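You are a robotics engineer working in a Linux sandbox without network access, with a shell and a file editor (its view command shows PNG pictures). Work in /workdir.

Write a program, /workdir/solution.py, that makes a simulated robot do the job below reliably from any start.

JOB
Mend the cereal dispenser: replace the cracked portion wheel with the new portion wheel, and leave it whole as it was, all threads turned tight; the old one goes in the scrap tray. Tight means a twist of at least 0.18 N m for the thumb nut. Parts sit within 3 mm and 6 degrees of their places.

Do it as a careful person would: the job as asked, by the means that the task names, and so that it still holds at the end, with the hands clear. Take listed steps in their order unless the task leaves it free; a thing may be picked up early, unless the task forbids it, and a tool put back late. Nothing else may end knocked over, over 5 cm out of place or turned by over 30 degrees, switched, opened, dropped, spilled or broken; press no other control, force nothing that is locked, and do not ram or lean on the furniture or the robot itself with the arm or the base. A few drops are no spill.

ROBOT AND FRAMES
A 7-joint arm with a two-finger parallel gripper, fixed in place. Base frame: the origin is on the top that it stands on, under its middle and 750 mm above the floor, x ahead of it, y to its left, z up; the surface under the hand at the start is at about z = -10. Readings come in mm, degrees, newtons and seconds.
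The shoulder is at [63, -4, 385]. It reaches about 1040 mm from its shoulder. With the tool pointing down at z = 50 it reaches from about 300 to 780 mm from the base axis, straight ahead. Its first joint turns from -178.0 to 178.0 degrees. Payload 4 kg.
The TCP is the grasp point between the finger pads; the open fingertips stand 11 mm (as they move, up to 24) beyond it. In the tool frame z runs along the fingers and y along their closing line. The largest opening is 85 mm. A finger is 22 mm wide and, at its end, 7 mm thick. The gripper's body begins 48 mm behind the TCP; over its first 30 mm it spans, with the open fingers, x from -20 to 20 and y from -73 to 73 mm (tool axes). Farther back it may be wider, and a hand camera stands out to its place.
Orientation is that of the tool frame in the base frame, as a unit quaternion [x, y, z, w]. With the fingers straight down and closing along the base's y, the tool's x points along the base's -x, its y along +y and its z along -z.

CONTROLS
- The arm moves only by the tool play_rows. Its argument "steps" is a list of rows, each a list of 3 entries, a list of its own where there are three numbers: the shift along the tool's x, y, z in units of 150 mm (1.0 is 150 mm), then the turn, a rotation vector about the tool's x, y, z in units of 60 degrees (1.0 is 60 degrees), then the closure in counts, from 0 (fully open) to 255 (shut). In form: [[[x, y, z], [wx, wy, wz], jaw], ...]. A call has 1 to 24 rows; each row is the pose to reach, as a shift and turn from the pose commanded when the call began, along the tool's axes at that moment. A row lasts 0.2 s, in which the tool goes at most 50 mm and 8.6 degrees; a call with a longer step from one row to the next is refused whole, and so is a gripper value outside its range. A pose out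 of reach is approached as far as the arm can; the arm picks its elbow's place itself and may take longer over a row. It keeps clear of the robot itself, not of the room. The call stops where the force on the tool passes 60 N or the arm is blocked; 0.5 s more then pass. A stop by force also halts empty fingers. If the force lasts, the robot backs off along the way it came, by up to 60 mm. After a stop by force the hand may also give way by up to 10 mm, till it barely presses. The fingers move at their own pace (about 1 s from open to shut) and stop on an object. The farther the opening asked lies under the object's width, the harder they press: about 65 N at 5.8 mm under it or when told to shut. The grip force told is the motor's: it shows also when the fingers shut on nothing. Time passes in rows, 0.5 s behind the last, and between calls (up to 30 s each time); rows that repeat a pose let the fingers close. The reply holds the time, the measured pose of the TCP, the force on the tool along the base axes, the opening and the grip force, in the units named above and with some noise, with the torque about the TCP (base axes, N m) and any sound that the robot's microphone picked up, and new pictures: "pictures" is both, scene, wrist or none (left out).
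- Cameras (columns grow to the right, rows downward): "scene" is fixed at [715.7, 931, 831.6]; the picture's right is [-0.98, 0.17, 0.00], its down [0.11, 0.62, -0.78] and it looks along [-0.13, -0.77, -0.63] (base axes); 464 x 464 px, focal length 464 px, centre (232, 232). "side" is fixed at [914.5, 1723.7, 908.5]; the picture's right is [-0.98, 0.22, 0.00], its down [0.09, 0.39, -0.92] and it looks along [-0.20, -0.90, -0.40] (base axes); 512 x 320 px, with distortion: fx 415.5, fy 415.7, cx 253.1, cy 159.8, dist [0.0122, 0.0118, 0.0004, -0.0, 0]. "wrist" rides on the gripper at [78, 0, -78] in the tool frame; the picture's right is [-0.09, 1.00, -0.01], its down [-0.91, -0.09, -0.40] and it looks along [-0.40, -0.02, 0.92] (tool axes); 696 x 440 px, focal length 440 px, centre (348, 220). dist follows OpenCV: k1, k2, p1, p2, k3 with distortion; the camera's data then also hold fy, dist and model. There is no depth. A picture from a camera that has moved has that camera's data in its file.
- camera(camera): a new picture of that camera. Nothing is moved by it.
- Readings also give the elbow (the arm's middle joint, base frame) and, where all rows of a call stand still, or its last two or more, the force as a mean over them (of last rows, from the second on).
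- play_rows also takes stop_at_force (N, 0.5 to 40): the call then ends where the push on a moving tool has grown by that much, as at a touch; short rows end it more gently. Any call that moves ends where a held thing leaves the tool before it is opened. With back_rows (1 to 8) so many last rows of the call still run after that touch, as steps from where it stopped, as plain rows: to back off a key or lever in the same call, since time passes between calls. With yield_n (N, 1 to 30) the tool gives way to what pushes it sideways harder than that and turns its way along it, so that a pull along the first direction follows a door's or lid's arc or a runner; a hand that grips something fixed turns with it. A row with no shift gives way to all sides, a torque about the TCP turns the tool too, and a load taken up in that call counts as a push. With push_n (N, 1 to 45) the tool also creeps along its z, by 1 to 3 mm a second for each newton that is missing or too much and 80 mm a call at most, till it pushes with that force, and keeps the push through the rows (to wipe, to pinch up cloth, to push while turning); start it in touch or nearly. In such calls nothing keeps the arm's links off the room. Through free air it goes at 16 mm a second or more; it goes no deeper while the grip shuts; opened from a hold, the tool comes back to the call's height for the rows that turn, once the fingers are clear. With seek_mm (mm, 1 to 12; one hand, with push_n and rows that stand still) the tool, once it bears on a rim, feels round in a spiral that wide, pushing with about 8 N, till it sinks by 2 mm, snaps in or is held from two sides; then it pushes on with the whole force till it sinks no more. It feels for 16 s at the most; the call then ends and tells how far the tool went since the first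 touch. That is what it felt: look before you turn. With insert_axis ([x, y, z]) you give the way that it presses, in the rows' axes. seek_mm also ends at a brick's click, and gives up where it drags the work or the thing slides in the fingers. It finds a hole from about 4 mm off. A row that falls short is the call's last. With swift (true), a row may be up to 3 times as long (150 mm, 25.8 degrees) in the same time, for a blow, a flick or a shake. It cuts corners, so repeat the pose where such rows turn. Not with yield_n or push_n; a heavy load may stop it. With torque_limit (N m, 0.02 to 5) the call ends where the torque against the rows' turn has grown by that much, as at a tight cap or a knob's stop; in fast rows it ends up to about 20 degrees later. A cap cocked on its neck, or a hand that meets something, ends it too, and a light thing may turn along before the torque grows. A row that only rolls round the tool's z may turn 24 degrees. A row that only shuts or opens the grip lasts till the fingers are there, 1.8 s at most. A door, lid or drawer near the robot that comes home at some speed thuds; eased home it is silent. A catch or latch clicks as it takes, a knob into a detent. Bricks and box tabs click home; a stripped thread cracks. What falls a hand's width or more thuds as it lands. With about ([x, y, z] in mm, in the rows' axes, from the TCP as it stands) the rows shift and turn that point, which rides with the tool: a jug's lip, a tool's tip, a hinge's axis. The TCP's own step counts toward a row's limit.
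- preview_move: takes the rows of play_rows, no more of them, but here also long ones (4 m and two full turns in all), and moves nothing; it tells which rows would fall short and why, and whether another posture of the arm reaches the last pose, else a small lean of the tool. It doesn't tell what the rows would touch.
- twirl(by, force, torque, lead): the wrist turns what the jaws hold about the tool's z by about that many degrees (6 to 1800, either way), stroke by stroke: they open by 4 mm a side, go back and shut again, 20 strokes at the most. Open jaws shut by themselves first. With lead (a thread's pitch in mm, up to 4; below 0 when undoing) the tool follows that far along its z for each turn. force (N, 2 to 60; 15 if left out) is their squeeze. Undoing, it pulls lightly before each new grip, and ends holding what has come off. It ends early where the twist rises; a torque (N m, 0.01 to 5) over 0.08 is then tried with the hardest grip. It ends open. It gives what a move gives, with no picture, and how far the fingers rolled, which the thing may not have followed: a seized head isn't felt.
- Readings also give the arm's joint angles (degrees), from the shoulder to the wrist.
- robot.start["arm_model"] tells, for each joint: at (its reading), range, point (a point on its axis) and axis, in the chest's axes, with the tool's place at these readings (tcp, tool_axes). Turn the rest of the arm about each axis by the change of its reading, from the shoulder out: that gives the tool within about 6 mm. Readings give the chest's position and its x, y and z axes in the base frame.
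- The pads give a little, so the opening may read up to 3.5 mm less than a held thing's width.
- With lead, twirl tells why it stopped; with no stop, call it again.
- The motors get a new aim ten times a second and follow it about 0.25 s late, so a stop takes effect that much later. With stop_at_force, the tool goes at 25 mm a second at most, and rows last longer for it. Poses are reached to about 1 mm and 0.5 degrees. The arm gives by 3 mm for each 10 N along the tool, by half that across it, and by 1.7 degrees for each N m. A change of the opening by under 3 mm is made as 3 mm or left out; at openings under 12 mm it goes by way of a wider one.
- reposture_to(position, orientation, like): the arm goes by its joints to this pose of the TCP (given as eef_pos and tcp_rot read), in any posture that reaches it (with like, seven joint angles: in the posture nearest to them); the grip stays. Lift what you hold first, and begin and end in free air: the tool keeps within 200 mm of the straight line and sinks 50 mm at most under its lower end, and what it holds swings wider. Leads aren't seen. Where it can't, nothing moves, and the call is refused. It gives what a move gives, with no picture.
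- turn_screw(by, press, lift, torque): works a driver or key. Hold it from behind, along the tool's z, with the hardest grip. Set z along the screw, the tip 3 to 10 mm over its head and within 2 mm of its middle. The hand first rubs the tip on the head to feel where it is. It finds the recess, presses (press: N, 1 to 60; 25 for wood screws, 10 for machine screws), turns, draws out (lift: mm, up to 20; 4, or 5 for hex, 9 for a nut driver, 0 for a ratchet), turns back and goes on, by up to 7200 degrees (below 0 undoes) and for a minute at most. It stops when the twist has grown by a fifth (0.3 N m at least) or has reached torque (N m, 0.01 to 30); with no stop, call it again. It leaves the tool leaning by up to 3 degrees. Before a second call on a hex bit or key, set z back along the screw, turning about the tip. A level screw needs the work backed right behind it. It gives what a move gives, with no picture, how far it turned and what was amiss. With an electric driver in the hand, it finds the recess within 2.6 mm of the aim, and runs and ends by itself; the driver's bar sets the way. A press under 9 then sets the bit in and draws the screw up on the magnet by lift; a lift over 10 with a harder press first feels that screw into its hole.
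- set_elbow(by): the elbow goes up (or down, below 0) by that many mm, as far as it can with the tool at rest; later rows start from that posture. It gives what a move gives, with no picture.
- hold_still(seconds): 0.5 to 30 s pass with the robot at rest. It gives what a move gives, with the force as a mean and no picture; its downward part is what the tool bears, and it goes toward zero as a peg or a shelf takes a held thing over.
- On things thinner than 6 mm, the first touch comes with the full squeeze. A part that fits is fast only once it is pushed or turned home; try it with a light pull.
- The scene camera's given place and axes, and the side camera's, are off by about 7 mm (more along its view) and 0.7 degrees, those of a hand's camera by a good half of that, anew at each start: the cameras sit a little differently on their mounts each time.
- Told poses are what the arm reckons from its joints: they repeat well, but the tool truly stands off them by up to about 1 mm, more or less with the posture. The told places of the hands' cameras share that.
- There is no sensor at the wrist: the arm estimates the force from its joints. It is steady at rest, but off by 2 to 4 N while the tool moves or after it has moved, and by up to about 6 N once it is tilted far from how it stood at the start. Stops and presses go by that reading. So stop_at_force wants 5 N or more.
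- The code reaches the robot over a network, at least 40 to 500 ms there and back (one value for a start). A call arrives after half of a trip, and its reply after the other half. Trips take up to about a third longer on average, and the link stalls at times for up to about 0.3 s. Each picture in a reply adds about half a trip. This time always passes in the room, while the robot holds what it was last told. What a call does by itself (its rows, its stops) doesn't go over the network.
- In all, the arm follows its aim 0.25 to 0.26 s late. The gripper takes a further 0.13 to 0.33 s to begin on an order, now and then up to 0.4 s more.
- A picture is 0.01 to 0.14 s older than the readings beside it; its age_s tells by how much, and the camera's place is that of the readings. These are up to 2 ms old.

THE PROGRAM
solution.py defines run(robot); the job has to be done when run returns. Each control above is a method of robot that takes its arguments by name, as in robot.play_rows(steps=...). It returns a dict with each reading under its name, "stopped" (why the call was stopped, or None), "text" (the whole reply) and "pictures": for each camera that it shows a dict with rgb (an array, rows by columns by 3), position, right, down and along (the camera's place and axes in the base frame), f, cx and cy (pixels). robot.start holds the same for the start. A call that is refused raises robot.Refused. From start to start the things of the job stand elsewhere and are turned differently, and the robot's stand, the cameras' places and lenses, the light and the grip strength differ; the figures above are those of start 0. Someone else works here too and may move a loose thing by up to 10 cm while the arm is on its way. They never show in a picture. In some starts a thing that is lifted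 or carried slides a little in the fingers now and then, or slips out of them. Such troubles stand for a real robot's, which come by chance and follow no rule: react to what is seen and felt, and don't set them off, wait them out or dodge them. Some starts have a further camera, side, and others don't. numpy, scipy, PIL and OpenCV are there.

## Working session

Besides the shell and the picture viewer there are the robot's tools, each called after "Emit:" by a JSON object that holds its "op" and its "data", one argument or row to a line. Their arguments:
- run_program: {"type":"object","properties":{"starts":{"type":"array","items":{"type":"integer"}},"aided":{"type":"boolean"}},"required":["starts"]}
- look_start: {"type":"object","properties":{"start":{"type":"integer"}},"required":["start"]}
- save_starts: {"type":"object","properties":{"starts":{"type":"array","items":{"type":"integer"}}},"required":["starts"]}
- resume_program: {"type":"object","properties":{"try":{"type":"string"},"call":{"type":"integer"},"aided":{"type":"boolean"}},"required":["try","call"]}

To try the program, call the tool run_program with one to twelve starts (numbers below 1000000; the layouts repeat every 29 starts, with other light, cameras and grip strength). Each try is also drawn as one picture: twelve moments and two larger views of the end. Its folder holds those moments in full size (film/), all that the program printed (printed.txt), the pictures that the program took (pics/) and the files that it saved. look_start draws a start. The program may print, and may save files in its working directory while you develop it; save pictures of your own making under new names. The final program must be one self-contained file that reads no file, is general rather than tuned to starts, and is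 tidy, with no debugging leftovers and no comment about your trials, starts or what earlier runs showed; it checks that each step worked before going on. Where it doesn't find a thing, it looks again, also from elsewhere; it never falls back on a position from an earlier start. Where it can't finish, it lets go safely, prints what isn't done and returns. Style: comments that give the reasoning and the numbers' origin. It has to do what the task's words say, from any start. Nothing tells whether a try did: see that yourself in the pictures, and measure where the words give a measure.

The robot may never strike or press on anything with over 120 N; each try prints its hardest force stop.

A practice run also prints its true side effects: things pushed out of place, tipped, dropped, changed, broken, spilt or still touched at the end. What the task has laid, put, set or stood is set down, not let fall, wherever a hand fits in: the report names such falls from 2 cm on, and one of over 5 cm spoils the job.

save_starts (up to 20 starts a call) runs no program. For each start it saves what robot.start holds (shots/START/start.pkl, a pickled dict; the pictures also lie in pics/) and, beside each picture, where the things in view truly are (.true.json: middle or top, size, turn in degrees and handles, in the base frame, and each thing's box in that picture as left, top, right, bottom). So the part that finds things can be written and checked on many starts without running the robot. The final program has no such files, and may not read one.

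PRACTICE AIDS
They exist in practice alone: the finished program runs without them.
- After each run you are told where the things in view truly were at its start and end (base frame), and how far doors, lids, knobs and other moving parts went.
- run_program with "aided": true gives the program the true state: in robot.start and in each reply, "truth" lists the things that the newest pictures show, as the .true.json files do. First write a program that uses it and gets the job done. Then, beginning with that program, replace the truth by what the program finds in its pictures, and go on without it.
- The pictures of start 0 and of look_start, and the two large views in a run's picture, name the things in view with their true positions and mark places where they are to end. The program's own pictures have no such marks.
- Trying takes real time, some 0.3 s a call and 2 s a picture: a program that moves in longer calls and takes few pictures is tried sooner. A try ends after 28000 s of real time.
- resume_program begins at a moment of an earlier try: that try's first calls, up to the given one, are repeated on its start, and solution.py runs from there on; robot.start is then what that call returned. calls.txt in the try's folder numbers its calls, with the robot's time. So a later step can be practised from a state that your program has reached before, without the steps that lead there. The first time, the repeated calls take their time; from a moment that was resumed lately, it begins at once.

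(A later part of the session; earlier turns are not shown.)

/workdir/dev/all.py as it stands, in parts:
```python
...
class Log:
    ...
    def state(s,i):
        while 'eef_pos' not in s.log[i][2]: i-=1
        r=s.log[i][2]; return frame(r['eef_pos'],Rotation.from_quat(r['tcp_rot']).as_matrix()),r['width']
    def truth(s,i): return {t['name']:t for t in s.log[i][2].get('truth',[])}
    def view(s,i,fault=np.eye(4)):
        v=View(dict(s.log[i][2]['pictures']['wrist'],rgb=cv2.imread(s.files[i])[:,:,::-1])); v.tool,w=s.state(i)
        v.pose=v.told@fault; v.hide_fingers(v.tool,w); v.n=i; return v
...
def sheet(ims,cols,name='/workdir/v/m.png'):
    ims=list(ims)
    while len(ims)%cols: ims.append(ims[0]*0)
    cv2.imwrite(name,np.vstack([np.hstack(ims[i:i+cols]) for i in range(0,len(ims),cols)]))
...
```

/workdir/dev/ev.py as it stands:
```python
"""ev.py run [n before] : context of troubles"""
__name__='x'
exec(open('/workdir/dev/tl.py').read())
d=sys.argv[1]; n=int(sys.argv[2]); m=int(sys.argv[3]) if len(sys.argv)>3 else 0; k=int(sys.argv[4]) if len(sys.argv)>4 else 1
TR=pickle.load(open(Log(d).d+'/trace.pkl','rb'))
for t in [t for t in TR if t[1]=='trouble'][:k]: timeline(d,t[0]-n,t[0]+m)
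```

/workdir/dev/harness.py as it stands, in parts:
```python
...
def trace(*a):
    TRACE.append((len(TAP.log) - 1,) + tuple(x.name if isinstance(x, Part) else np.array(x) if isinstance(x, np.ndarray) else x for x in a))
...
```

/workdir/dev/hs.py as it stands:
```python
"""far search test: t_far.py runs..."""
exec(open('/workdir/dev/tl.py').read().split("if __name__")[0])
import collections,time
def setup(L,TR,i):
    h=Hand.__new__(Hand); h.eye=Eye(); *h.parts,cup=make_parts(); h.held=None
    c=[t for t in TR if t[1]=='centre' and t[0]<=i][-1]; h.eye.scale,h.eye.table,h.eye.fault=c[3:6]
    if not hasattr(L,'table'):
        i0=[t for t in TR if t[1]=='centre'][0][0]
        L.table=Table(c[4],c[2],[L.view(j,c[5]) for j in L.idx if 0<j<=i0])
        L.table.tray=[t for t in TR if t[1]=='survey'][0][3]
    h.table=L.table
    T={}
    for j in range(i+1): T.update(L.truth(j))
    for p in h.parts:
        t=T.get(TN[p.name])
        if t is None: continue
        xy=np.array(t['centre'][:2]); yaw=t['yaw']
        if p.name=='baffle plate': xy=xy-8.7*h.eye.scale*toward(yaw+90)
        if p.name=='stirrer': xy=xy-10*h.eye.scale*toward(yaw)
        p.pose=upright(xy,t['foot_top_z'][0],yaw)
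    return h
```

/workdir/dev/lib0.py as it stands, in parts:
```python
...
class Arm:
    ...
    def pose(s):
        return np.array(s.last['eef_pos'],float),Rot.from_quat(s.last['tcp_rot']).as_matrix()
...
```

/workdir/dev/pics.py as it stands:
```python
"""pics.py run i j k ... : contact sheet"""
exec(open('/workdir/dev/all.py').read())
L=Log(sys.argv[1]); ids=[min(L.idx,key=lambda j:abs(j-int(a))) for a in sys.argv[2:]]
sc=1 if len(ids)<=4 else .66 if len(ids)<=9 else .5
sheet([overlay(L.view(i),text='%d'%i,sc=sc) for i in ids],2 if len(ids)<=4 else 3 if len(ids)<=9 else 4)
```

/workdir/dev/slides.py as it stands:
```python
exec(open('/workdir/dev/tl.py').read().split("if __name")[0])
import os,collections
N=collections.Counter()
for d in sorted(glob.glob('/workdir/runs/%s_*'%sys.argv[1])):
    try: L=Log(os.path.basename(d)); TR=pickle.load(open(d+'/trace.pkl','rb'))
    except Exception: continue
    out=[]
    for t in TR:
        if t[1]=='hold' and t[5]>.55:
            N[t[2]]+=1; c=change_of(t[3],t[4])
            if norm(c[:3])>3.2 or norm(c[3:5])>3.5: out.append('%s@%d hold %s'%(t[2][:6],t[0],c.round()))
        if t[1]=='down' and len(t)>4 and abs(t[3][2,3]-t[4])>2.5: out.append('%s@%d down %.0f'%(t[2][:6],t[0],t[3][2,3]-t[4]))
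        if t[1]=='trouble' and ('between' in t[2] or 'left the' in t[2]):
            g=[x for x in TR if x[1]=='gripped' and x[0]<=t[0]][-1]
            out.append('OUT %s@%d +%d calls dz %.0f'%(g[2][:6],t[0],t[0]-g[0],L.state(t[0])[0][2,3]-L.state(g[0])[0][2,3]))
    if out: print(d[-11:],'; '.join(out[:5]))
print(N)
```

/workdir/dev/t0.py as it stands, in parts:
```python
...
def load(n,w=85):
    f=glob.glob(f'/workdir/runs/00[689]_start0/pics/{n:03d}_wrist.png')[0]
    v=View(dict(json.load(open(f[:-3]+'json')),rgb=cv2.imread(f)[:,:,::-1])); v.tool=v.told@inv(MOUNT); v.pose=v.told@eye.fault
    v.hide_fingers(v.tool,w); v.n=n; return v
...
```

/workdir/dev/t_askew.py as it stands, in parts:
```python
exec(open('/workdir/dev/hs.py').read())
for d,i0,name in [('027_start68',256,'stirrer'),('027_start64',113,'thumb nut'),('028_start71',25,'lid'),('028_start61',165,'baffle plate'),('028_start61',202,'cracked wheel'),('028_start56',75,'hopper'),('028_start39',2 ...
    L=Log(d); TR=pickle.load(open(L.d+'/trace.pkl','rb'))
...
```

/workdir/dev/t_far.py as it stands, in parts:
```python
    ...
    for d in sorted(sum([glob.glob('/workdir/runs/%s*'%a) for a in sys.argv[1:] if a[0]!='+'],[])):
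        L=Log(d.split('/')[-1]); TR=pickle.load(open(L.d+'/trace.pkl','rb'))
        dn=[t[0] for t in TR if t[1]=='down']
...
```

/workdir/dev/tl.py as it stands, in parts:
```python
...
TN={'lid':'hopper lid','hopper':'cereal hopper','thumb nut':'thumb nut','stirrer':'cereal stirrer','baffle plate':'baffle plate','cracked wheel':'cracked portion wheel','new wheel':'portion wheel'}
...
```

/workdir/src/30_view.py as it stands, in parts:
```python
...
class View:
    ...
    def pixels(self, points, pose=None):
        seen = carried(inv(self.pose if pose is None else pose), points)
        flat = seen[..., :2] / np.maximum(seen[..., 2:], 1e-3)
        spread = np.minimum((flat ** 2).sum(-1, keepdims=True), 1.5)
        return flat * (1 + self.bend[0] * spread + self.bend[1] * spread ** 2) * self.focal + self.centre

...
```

Emit:
{"op": "run_program", "data": {
  "starts": [73,74,75,76,77,78,79,80,81,82,83,84],
  "aided": false
}}

```text
start 73: the program ran to its end; ended at 713 s after 350 calls; force stops 0; side effects: none; picture: runs/030_start73/film.png
truly, at the start (base frame, mm): portion wheel middle [445.0, -99.0, 16.0], turned -71.0 degrees; baffle plate middle [557.0, 80.0, 111.0], turned -147.0 degrees; cereal stirrer middle [544.0, 82.0, 136.0], turned -147.0 degrees; cereal hopper middle [552.0, 87.0, 158.0], turned -147.0 degrees; hopper lid middle [552.0, 87.0, 219.0], turned -147.0 degrees; thumb nut middle [552.0, 87.0, 153.0], turned -147.0 degrees; cracked portion wheel middle [552.0, 87.0, 101.0], turned -147.0 degrees; scrap top [337.0, -232.0, -5.0], turned -125.0 degrees
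truly, at the end (base frame, mm): portion wheel middle [553.0, 87.0, 101.0], turned -147.0 degrees; baffle plate middle [557.0, 80.0, 111.0], turned -146.0 degrees; cereal stirrer middle [544.0, 82.0, 136.0], turned -147.0 degrees; cereal hopper middle [553.0, 87.0, 158.0], turned -147.0 degrees; hopper lid middle [552.0, 87.0, 219.0], turned -147.0 degrees; thumb nut middle [552.0, 87.0, 153.0], turned -28.0 degrees; cracked portion wheel middle [339.0, -230.0, 20.0], turned 173.0 degrees; scrap top [337.0, -232.0, -5.0], turned -125.0 degrees; scrap tray middle [337.0, -232.0, 6.0], turned -125.0 degrees; handle board middle [98.0, -339.0, 61.0], turned -135.0 degrees
the new wheel is not between the fingers; trying again
The dispenser is mended.
real 681 s, cpu 17, calls 350

start 74: the program ran to its end; ended at 653 s after 338 calls; force stops 0; side effects: none; picture: runs/030_start74/film.png
truly, at the start (base frame, mm): portion wheel middle [403.0, 501.0, 26.0], turned 26.0 degrees; baffle plate middle [224.0, 423.0, 127.0], turned 52.0 degrees; cereal stirrer middle [238.0, 426.0, 153.0], turned 52.0 degrees; cereal hopper middle [231.0, 418.0, 176.0], turned 52.0 degrees; hopper lid middle [231.0, 418.0, 241.0], turned 52.0 degrees; thumb nut middle [231.0, 418.0, 172.0], turned 52.0 degrees; cracked portion wheel middle [231.0, 418.0, 117.0], turned 52.0 degrees; scrap top [305.0, 648.0, 4.0], turned 85.0 degrees
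truly, at the end (base frame, mm): portion wheel middle [231.0, 418.0, 117.0], turned -8.0 degrees; baffle plate middle [224.0, 424.0, 127.0], turned 52.0 degrees; cereal stirrer middle [238.0, 426.0, 153.0], turned 52.0 degrees; cereal hopper middle [231.0, 418.0, 176.0], turned 52.0 degrees; hopper lid middle [232.0, 418.0, 241.0], turned 52.0 degrees; thumb nut middle [231.0, 418.0, 172.0], turned 66.0 degrees; cracked portion wheel middle [307.0, 647.0, 30.0], turned 50.0 degrees; scrap top [305.0, 648.0, 4.0], turned 85.0 degrees; scrap tray middle [305.0, 648.0, 15.0], turned 85.0 degrees
The dispenser is mended.
real 614 s, cpu 18, calls 338

start 75: the program ran to its end; ended at 665 s after 333 calls; force stops 0; side effects: none; picture: runs/030_start75/film.png
truly, at the start (base frame, mm): portion wheel middle [435.0, 255.0, 24.0], turned -121.0 degrees; baffle plate middle [630.0, 256.0, 124.0], turned -135.0 degrees; cereal stirrer middle [617.0, 255.0, 150.0], turned -135.0 degrees; cereal hopper middle [624.0, 262.0, 173.0], turned -135.0 degrees; hopper lid middle [624.0, 262.0, 237.0], turned -135.0 degrees; thumb nut middle [624.0, 262.0, 169.0], turned -135.0 degrees; cracked portion wheel middle [624.0, 262.0, 114.0], turned -135.0 degrees; scrap top [543.0, 114.0, 5.0], turned 47.0 degrees
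truly, at the end (base frame, mm): portion wheel middle [625.0, 262.0, 114.0], turned -135.0 degrees; baffle plate middle [630.0, 256.0, 124.0], turned -135.0 degrees; cereal stirrer middle [617.0, 254.0, 150.0], turned -135.0 degrees; cereal hopper middle [625.0, 261.0, 173.0], turned -134.0 degrees; hopper lid middle [624.0, 261.0, 237.0], turned -136.0 degrees; thumb nut middle [624.0, 262.0, 169.0], turned -78.0 degrees; cracked portion wheel middle [546.0, 111.0, 31.0], turned 162.0 degrees; scrap top [543.0, 114.0, 5.0], turned 47.0 degrees; scrap tray middle [542.0, 114.0, 16.0], turned 47.0 degrees
The dispenser is mended.
real 641 s, cpu 20, calls 333

start 76: the program ran to its end; ended at 828 s after 380 calls; force stops 0; side effects: none; picture: runs/030_start76/film.png
truly, at the start (base frame, mm): portion wheel middle [366.0, 166.0, 20.0], turned -173.0 degrees; baffle plate middle [528.0, 312.0, 113.0], turned -128.0 degrees; cereal stirrer middle [516.0, 309.0, 137.0], turned -128.0 degrees; cereal hopper middle [522.0, 317.0, 158.0], turned -128.0 degrees; hopper lid middle [522.0, 317.0, 218.0], turned -128.0 degrees; thumb nut middle [522.0, 317.0, 154.0], turned -128.0 degrees; cracked portion wheel middle [522.0, 317.0, 104.0], turned -128.0 degrees; scrap top [486.0, 32.0, 0.0], turned -123.0 degrees; handle board middle [237.0, -297.0, 73.0], turned -161.0 degrees
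truly, at the end (base frame, mm): portion wheel middle [523.0, 317.0, 104.0], turned 173.0 degrees; baffle plate middle [529.0, 312.0, 113.0], turned -128.0 degrees; cereal stirrer middle [519.0, 325.0, 137.0], turned 111.0 degrees; cereal hopper middle [523.0, 317.0, 158.0], turned -128.0 degrees; hopper lid middle [522.0, 317.0, 218.0], turned -128.0 degrees; thumb nut middle [522.0, 317.0, 154.0], turned -108.0 degrees; cracked portion wheel middle [488.0, 33.0, 24.0], turned 142.0 degrees; scrap top [486.0, 32.0, 0.0], turned -123.0 degrees; scrap tray middle [486.0, 32.0, 10.0], turned -123.0 degrees
the stirrer is not between the fingers; trying again
The dispenser is mended.
real 791 s, cpu 17, calls 380

start 77: the program ran to its end; ended at 535 s after 253 calls; force stops 0; side effects: cd wheel old was dropped, not set down; picture: runs/030_start77/film.png
truly, at the start (base frame, mm): portion wheel middle [490.0, 117.0, 17.0], turned -88.0 degrees; baffle plate middle [616.0, 238.0, 115.0], turned -136.0 degrees; cereal stirrer middle [603.0, 237.0, 140.0], turned -136.0 degrees; cereal hopper middle [610.0, 244.0, 162.0], turned -136.0 degrees; hopper lid middle [610.0, 244.0, 225.0], turned -136.0 degrees; thumb nut middle [610.0, 244.0, 158.0], turned -136.0 degrees; cracked portion wheel middle [610.0, 244.0, 105.0], turned -136.0 degrees; scrap top [595.0, -44.0, -5.0], turned -156.0 degrees
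truly, at the end (base frame, mm): portion wheel middle [490.0, 117.0, 17.0], turned -88.0 degrees; baffle plate middle [401.0, -153.0, 1.0], turned -170.0 degrees; cereal stirrer middle [369.0, 154.0, 1.0], turned -39.0 degrees; cereal hopper middle [401.0, 321.0, 45.0], turned -116.0 degrees; hopper lid middle [455.0, 465.0, 8.0], turned -129.0 degrees; thumb nut middle [406.0, 16.0, -1.0], turned -120.0 degrees; cracked portion wheel middle [587.0, -111.0, 22.0], turned -93.0 degrees; scrap top [594.0, -46.0, -5.0], turned -156.0 degrees; scrap tray middle [594.0, -46.0, 5.0], turned -156.0 degrees; handle board middle [222.0, -288.0, 64.0], turned -123.0 degrees
   [169] heard: thud
   [169] t=369 STOP stopped in row 5: the held thing left the tool; the commanded pose is now the measured one
the arm did not arrive: stopped in row 5: the held thing lef; trying again
the cracked wheel is not between the fingers; trying again
the cracked wheel is not between the fingers; trying again
the cracked wheel is not between the fingers; trying again
Giving up, as the cracked wheel is not between the fingers. Not done: scrap the cracked wheel
real 486 s, cpu 38, calls 253

start 78: the program ran to its end; ended at 755 s after 344 calls; force stops 0; side effects: none; picture: runs/030_start78/film.png
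truly, at the start (base frame, mm): portion wheel middle [506.0, 63.0, 20.0], turned 64.0 degrees; baffle plate middle [532.0, 242.0, 113.0], turned -129.0 degrees; cereal stirrer middle [520.0, 240.0, 137.0], turned -129.0 degrees; cereal hopper middle [526.0, 247.0, 158.0], turned -129.0 degrees; hopper lid middle [526.0, 247.0, 217.0], turned -129.0 degrees; thumb nut middle [526.0, 247.0, 154.0], turned -129.0 degrees; cracked portion wheel middle [526.0, 247.0, 103.0], turned -129.0 degrees; scrap top [457.0, -111.0, 0.0], turned -107.0 degrees
truly, at the end (base frame, mm): portion wheel middle [526.0, 247.0, 103.0], turned 51.0 degrees; baffle plate middle [532.0, 243.0, 113.0], turned -129.0 degrees; cereal stirrer middle [521.0, 240.0, 137.0], turned -128.0 degrees; cereal hopper middle [526.0, 248.0, 158.0], turned -129.0 degrees; hopper lid middle [526.0, 248.0, 217.0], turned -128.0 degrees; thumb nut middle [526.0, 247.0, 154.0], turned -53.0 degrees; cracked portion wheel middle [458.0, -109.0, 24.0], turned -171.0 degrees; scrap top [457.0, -111.0, 0.0], turned -107.0 degrees; scrap tray middle [457.0, -111.0, 12.0], turned -107.0 degrees
The dispenser is mended.
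real 707 s, cpu 16, calls 344

start 79: the program ran to its end; ended at 578 s after 308 calls; force stops 0; side effects: none; picture: runs/030_start79/film.png
truly, at the start (base frame, mm): portion wheel middle [267.0, -318.0, 19.0], turned -32.0 degrees; baffle plate middle [402.0, -297.0, 114.0], turned 169.0 degrees; cereal stirrer middle [394.0, -288.0, 139.0], turned 169.0 degrees; cereal hopper middle [403.0, -289.0, 161.0], turned 169.0 degrees; hopper lid middle [403.0, -289.0, 221.0], turned 169.0 degrees; thumb nut middle [403.0, -289.0, 156.0], turned 169.0 degrees; cracked portion wheel middle [403.0, -289.0, 105.0], turned 169.0 degrees; scrap top [100.0, -261.0, -1.0], turned 142.0 degrees
truly, at the end (base frame, mm): portion wheel middle [403.0, -289.0, 105.0], turned -70.0 degrees; baffle plate middle [402.0, -297.0, 114.0], turned 169.0 degrees; cereal stirrer middle [394.0, -288.0, 139.0], turned 169.0 degrees; cereal hopper middle [404.0, -289.0, 161.0], turned 168.0 degrees; hopper lid middle [405.0, -290.0, 221.0], turned 169.0 degrees; thumb nut middle [403.0, -289.0, 156.0], turned -100.0 degrees; cracked portion wheel middle [98.0, -262.0, 24.0], turned 49.0 degrees; scrap top [100.0, -261.0, -1.0], turned 142.0 degrees; scrap tray middle [100.0, -261.0, 11.0], turned 142.0 degrees; handle board middle [-223.0, -315.0, 69.0], turned -175.0 degrees; cross divider middle [-228.0, -258.0, 24.0], turned -175.0 degrees; cross divider middle [-234.0, -202.0, 24.0], turned -175.0 degrees; divider rest middle [-228.0, -258.0, 6.0], turned -175.0 degrees
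The dispenser is mended.
real 572 s, cpu 20, calls 308

start 80: the program ran to its end; ended at 814 s after 333 calls; force stops 0; side effects: none; picture: runs/030_start80/film.png
truly, at the start (base frame, mm): portion wheel middle [455.0, 321.0, 20.0], turned 30.0 degrees; baffle plate middle [609.0, 412.0, 120.0], turned -127.0 degrees; cereal stirrer middle [596.0, 409.0, 146.0], turned -127.0 degrees; cereal hopper middle [602.0, 417.0, 169.0], turned -127.0 degrees; hopper lid middle [602.0, 417.0, 233.0], turned -127.0 degrees; thumb nut middle [602.0, 417.0, 164.0], turned -127.0 degrees; cracked portion wheel middle [602.0, 417.0, 110.0], turned -127.0 degrees; scrap top [455.0, 44.0, -2.0], turned -128.0 degrees; scrap tray middle [455.0, 44.0, 8.0], turned -128.0 degrees; handle board middle [304.0, -163.0, 61.0], turned -139.0 degrees
truly, at the end (base frame, mm): portion wheel middle [602.0, 417.0, 110.0], turned -4.0 degrees; baffle plate middle [609.0, 411.0, 120.0], turned -127.0 degrees; cereal stirrer middle [596.0, 409.0, 146.0], turned -127.0 degrees; cereal hopper middle [603.0, 417.0, 169.0], turned -127.0 degrees; hopper lid middle [602.0, 416.0, 233.0], turned -126.0 degrees; thumb nut middle [602.0, 417.0, 164.0], turned -158.0 degrees; cracked portion wheel middle [455.0, 46.0, 24.0], turned -119.0 degrees; scrap top [455.0, 44.0, -2.0], turned -128.0 degrees; scrap tray middle [455.0, 44.0, 8.0], turned -128.0 degrees; cross divider middle [236.0, -85.0, 20.0], turned -139.0 degrees; handle board middle [304.0, -163.0, 61.0], turned -139.0 degrees; cross divider middle [270.0, -124.0, 20.0], turned -139.0 degrees
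The dispenser is mended.
real 738 s, cpu 17, calls 333

start 81: the program ran to its end; ended at 638 s after 340 calls; force stops 0; side effects: none; picture: runs/030_start81/film.png
truly, at the start (base frame, mm): portion wheel middle [259.0, 158.0, 15.0], turned -149.0 degrees; baffle plate middle [511.0, 156.0, 110.0], turned -143.0 degrees; cereal stirrer middle [499.0, 157.0, 135.0], turned -143.0 degrees; cereal hopper middle [507.0, 162.0, 157.0], turned -143.0 degrees; hopper lid middle [507.0, 162.0, 218.0], turned -143.0 degrees; thumb nut middle [507.0, 162.0, 153.0], turned -143.0 degrees; cracked portion wheel middle [507.0, 162.0, 101.0], turned -143.0 degrees; scrap top [383.0, -52.0, -6.0], turned -107.0 degrees
truly, at the end (base frame, mm): portion wheel middle [507.0, 162.0, 101.0], turned 157.0 degrees; baffle plate middle [512.0, 156.0, 110.0], turned -143.0 degrees; cereal stirrer middle [499.0, 156.0, 135.0], turned -143.0 degrees; cereal hopper middle [507.0, 162.0, 157.0], turned -142.0 degrees; hopper lid middle [507.0, 163.0, 218.0], turned -143.0 degrees; thumb nut middle [507.0, 162.0, 153.0], turned -21.0 degrees; cracked portion wheel middle [382.0, -54.0, 19.0], turned 61.0 degrees; scrap top [383.0, -52.0, -6.0], turned -107.0 degrees; scrap tray middle [383.0, -52.0, 5.0], turned -107.0 degrees
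The dispenser is mended.
real 606 s, cpu 14, calls 340

start 82: the program ran to its end; ended at 710 s after 317 calls; force stops 0; side effects: none; picture: runs/030_start82/film.png
truly, at the start (base frame, mm): portion wheel middle [381.0, -140.0, 19.0], turned 7.0 degrees; baffle plate middle [496.0, -260.0, 113.0], turned 168.0 degrees; cereal stirrer middle [488.0, -250.0, 138.0], turned 168.0 degrees; cereal hopper middle [498.0, -252.0, 159.0], turned 168.0 degrees; hopper lid middle [498.0, -252.0, 220.0], turned 168.0 degrees; thumb nut middle [498.0, -252.0, 155.0], turned 168.0 degrees; cracked portion wheel middle [498.0, -252.0, 104.0], turned 168.0 degrees; scrap top [78.0, -262.0, -2.0], turned 166.0 degrees
truly, at the end (base frame, mm): portion wheel middle [498.0, -252.0, 104.0], turned -12.0 degrees; baffle plate middle [497.0, -260.0, 113.0], turned 167.0 degrees; cereal stirrer middle [488.0, -251.0, 138.0], turned 169.0 degrees; cereal hopper middle [498.0, -252.0, 159.0], turned 165.0 degrees; hopper lid middle [498.0, -252.0, 220.0], turned 167.0 degrees; thumb nut middle [498.0, -252.0, 155.0], turned -151.0 degrees; cracked portion wheel middle [76.0, -262.0, 23.0], turned 161.0 degrees; scrap top [78.0, -262.0, -2.0], turned 166.0 degrees; handle board middle [-126.0, -254.0, 62.0], turned 154.0 degrees; cross divider middle [-103.0, -208.0, 20.0], turned 154.0 degrees; cross divider middle [-80.0, -161.0, 20.0], turned 154.0 degrees; divider rest middle [-103.0, -208.0, 4.0], turned 154.0 degrees; scrap tray middle [78.0, -262.0, 9.0], turned 166.0 degrees
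The dispenser is mended.
real 656 s, cpu 14, calls 317

start 83: the program ran to its end; ended at 658 s after 334 calls; force stops 0; side effects: none; picture: runs/030_start83/film.png
truly, at the start (base frame, mm): portion wheel middle [518.0, 0.0, 19.0], turned 137.0 degrees; baffle plate middle [648.0, 112.0, 117.0], turned -147.0 degrees; cereal stirrer middle [635.0, 114.0, 142.0], turned -147.0 degrees; cereal hopper middle [644.0, 119.0, 165.0], turned -147.0 degrees; hopper lid middle [644.0, 119.0, 227.0], turned -147.0 degrees; thumb nut middle [644.0, 119.0, 160.0], turned -147.0 degrees; cracked portion wheel middle [644.0, 119.0, 107.0], turned -147.0 degrees; scrap top [438.0, -227.0, -2.0], turned -126.0 degrees
truly, at the end (base frame, mm): portion wheel middle [644.0, 119.0, 107.0], turned 93.0 degrees; baffle plate middle [647.0, 112.0, 117.0], turned -147.0 degrees; cereal stirrer middle [636.0, 113.0, 142.0], turned -146.0 degrees; cereal hopper middle [643.0, 119.0, 165.0], turned -149.0 degrees; hopper lid middle [644.0, 119.0, 227.0], turned -148.0 degrees; thumb nut middle [644.0, 119.0, 160.0], turned 78.0 degrees; cracked portion wheel middle [438.0, -225.0, 23.0], turned 170.0 degrees; scrap top [438.0, -227.0, -2.0], turned -126.0 degrees; scrap tray middle [438.0, -227.0, 9.0], turned -126.0 degrees; cross divider middle [161.0, -205.0, 24.0], turned -171.0 degrees; handle board middle [180.0, -321.0, 71.0], turned -171.0 degrees; cross divider middle [171.0, -263.0, 24.0], turned -171.0 degrees; divider rest middle [171.0, -263.0, 5.0], turned -171.0 degrees
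The dispenser is mended.
real 625 s, cpu 15, calls 334

start 84: the program ran to its end; ended at 718 s after 334 calls; force stops 0; side effects: none; picture: runs/030_start84/film.png
truly, at the start (base frame, mm): portion wheel middle [379.0, 80.0, 18.0], turned 70.0 degrees; baffle plate middle [560.0, 229.0, 114.0], turned -132.0 degrees; cereal stirrer middle [548.0, 228.0, 139.0], turned -132.0 degrees; cereal hopper middle [554.0, 235.0, 161.0], turned -132.0 degrees; hopper lid middle [554.0, 235.0, 223.0], turned -132.0 degrees; thumb nut middle [554.0, 235.0, 157.0], turned -132.0 degrees; cracked portion wheel middle [554.0, 235.0, 105.0], turned -132.0 degrees; scrap top [435.0, -99.0, -2.0], turned -127.0 degrees
truly, at the end (base frame, mm): portion wheel middle [554.0, 234.0, 105.0], turned 50.0 degrees; baffle plate middle [561.0, 230.0, 114.0], turned -131.0 degrees; cereal stirrer middle [548.0, 227.0, 139.0], turned -131.0 degrees; cereal hopper middle [555.0, 236.0, 161.0], turned -133.0 degrees; hopper lid middle [554.0, 236.0, 223.0], turned -132.0 degrees; thumb nut middle [554.0, 235.0, 157.0], turned -70.0 degrees; cracked portion wheel middle [437.0, -96.0, 23.0], turned 179.0 degrees; scrap top [435.0, -99.0, -2.0], turned -127.0 degrees; scrap tray middle [435.0, -99.0, 10.0], turned -127.0 degrees; handle board middle [254.0, -261.0, 62.0], turned -78.0 degrees
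The dispenser is mended.
real 684 s, cpu 17, calls 334
```

```bash
cd /workdir && python3 dev/slides.py 030; python3 dev/tl.py 030_start77 166 184 | cut -c1-140; python3 dev/ev.py 030_start73 3 0 | cut -c1-140; python3 dev/ev.py 030_start76 3 0 | cut -c1-140; python3 dev/pics.py 030_start77 175 177 179 182
```

```text
030_start73 OUT cracke@176 +19 calls dz -86; hopper@325 hold [-1.  0. -3.  0.  0. -0.]
030_start75 cracke@166 down 4
030_start76 OUT baffle@207 +17 calls dz 4
030_start77 lid@25 down -3; OUT cracke@169 +2 calls dz 204; OUT cracke@189 +22 calls dz -66; OUT cracke@209 +42 calls dz -66; OUT cracke@229 +62 calls dz -65
030_start80 hopper@38 hold [ -1.   1. -12.   0.   0.  -0.]; hopper@306 hold [ 1.  2. -4.  0. -0.  0.]
Counter({'hopper': 12, 'new wheel': 11, 'baffle plate': 11, 'stirrer': 11, 'thumb nut': 11, 'lid': 11})
030_start77 [ 0.98 -8.89]
166 t361 6 stop_a=7.0 608.9 243.2 133.5 tw4 w 45.4 g0 F2 2 2 Tz 0.05 
167 t363 1 609.9 244.0 133.5 tw4 w 23.8 g58 F0 1 1 Tz 0.04 
    167 gripped cracked wheel (610.3 243.7 79.0 y-16.7 t0.0)
168 t367 20 stop_a=25 609.3 243.7 223.0 tw4 w 22.3 g58 F-1 4 1 Tz -0.08 
169 t369 21 612.8 224.2 337.4 tw0 w 0.0 g46 F0 1 1 Tz 0.06 row 5: the held thing left th
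    169 trouble the arm did not arrive: stopped in row 5: the held thing left the tool; the commanded pose is now the measured one
170 t370 1 612.8 224.3 337.7 tw0 w 0.0 g46 F0 1 0 Tz 0.06 
171 t371 1 612.7 224.3 337.7 tw0 w 2.2 g0 F0 1 0 Tz 0.06 
172 t372 1 612.8 224.3 337.7 tw0 w 22.0 g0 F0 1 0 Tz 0.06 
173 t375 12 stop_a=25 613.4 224.5 387.8 tw0 w 22.0 g0 F0 2 1 Tz -0.04 
174 t380 14 578.9 83.1 295.1 tw76 w 85.0 g0 F0 4 0 Tz 0.07 
175 PIC 213_ 
176 t382 8 535.3 201.0 295.6 tw76 w 85.0 g0 F1 2 -0 Tz 0.0 
177 PIC 215_ 
178 t387 21 614.9 19.3 294.9 tw-45 w 85.0 g0 F1 3 1 Tz 0.07 
179 t389 8 622.2 -36.0 295.2 tw-78 w 85.0 g0 F1 1 2 Tz 0.03 
180 PIC 219_ 
181 t399 14 646.4 -104.1 207.5 tw-2 w 85.0 g0 F2 2 1 Tz -0.02 
182 PIC 221_ 
    182 confirm cracked wheel (586.6 -107.7 26.0 y16.1 t35.7) (589.3 -110.4 25.9 y14.5 t38.3) 0.799
183 t404 14 610.1 -83.7 145.7 tw-54 w 44.6 g0 F-2 2 4 Tz 0.23 
184 t405 4 stop_a=7.0 610.7 -83.6 128.4 tw-55 w 44.6 g0 F-1 2 3 Tz 0.15 
030_start73 [ 0.95 -8.88]
173 t385 3 445.5 -97.9 71.2 tw47 w 45.2 g0 F0 -2 0 Tz -0.1 
174 t387 7 stop_a=7.0 446.2 -98.9 44.0 tw48 w 45.2 g0 F-0 -2 0 Tz -0.05 
175 PIC 213_ 
176 t389 1 445.7 -98.7 44.2 tw48 w 0.0 g57 F-1 -2 0 Tz -0.11 
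    176 trouble the new wheel is not between the fingers
030_start76 [ 0.93 -3.79]
204 t481 3 435.4 -135.6 46.8 tw11 w 44.8 g0 F0 2 0 Tz 0.11 
205 t483 5 stop_a=7.0 435.8 -134.8 28.8 tw11 w 44.8 g0 F2 -2 -1 Tz 0.1 
206 PIC 245_ 
207 t485 1 435.7 -135.0 29.2 tw11 w 0.0 g22 F2 -0 0 Tz 0.02 
    207 trouble the stirrer is not between the fingers
```

View /workdir/v/m.png

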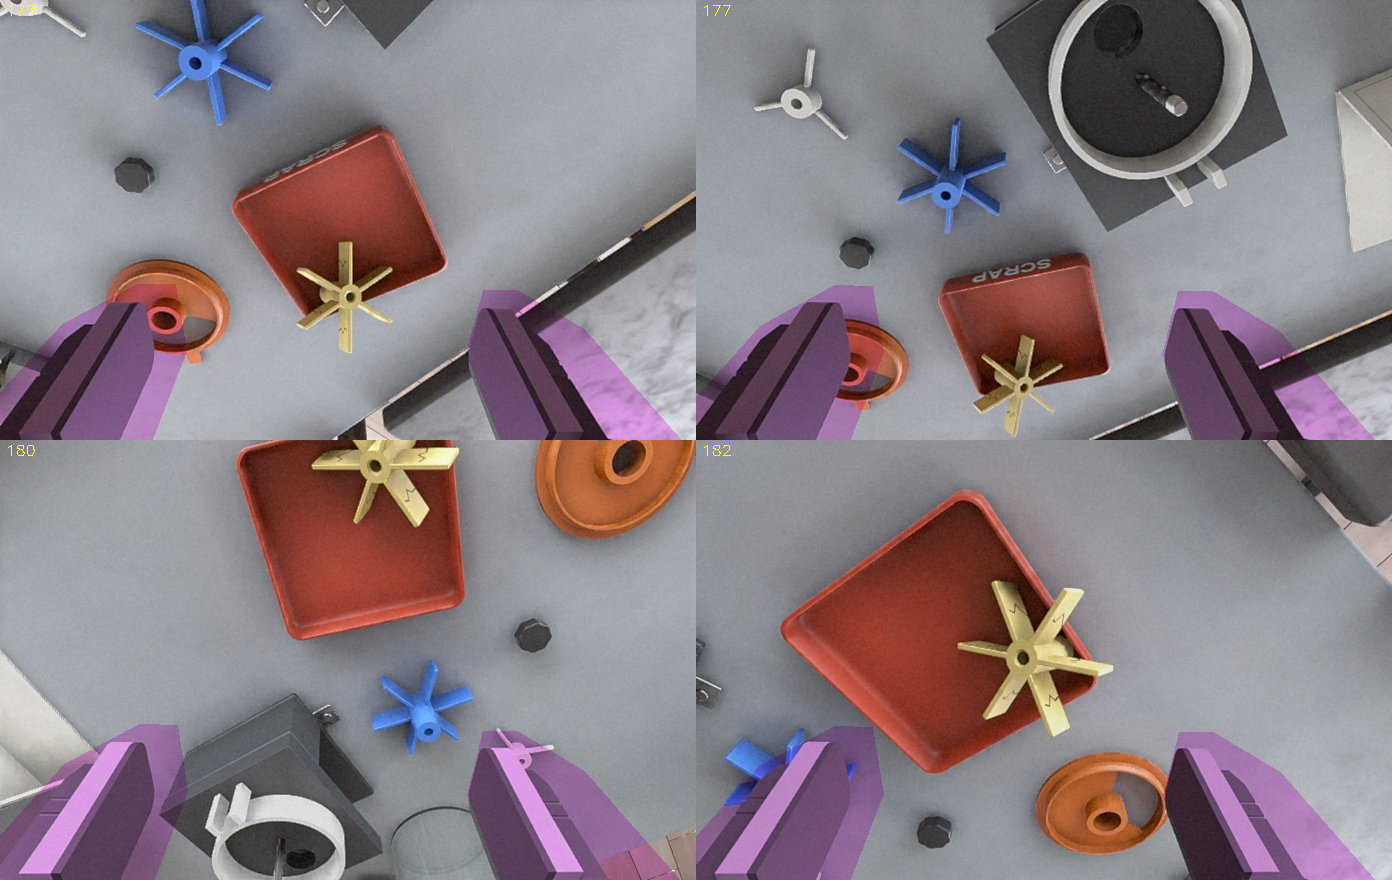

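```bash
cd /workdir && python3 - <<'EOF'
exec(open('/workdir/dev/hs.py').read())
ims=[]
def crop(d,a,b,name,n,size):
    L=Log(d); C=[]
    for i in [j for j in L.idx if a<j<b]:
        t=L.truth(i).get(TN[name])
        if not t: continue
        v=L.view(i); c=np.array(t['centre'],float); px=v.pixels(c); dist=norm(c-v.pose[:3,3])
        if 40<px[0]<650 and 40<px[1]<400 and v.open[int(px[1]),int(px[0])]: C.append((dist,i,px))
    for dist,i,px in (sorted(C,key=lambda c:c[0])[:n] if n>0 else C[:-n]):
        s=int(size*440/dist); im=cv2.getRectSubPix(cv2.imread(L.files[i]),(s,s),tuple(map(float,px)))
        im=np.uint8(255*(cv2.resize(im,(230,230),interpolation=cv2.INTER_CUBIC)/255)**.6); cv2.putText(im,'%s %d d%d'%(d[-2:],i,dist),(3,12),0,.4,(0,255,255)); ims.append(im)
crop('029_start71',272,290,'thumb nut',-4,60); crop('027_start68',113,128,'thumb nut',2,60)
crop('028_start39',25,80,'lid',2,200); crop('028_start64',25,80,'lid',2,200); crop('029_start64',219,240,'baffle plate',2,200)
sheet(ims,6)
import os,collections
W=collections.defaultdict(list)
for d in sorted(glob.glob('/workdir/runs/02[356]_*')+glob.glob('/workdir/runs/030_*')):
    L=Log(os.path.basename(d)); TR=pickle.load(open(d+'/trace.pkl','rb'))
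    for t in TR:
        if t[1]=='gripped' and t[0]+3<len(L.log): W[t[2]].append(L.state(t[0])[1]-L.state(t[0]+1)[1])
for k,w in W.items(): print(k,len(w),np.sort(w)[[0,1,len(w)//2,-4,-3,-2,-1]])
EOF
```

```text
lid 80 [-0.6  0.   0.   0.   0.   0.   0. ]
hopper 77 [0.  0.  0.  0.  0.  0.  0.4]
stirrer 78 [0.  0.  0.  0.  0.  0.3 0.6]
baffle plate 78 [0. 0. 0. 0. 0. 0. 0.]
cracked wheel 39 [0.  0.  0.  0.9 1.  1.2 1.5]
new wheel 38 [0. 0. 0. 0. 0. 0. 0.]
thumb nut 38 [0. 0. 0. 0. 0. 0. 0.]
```

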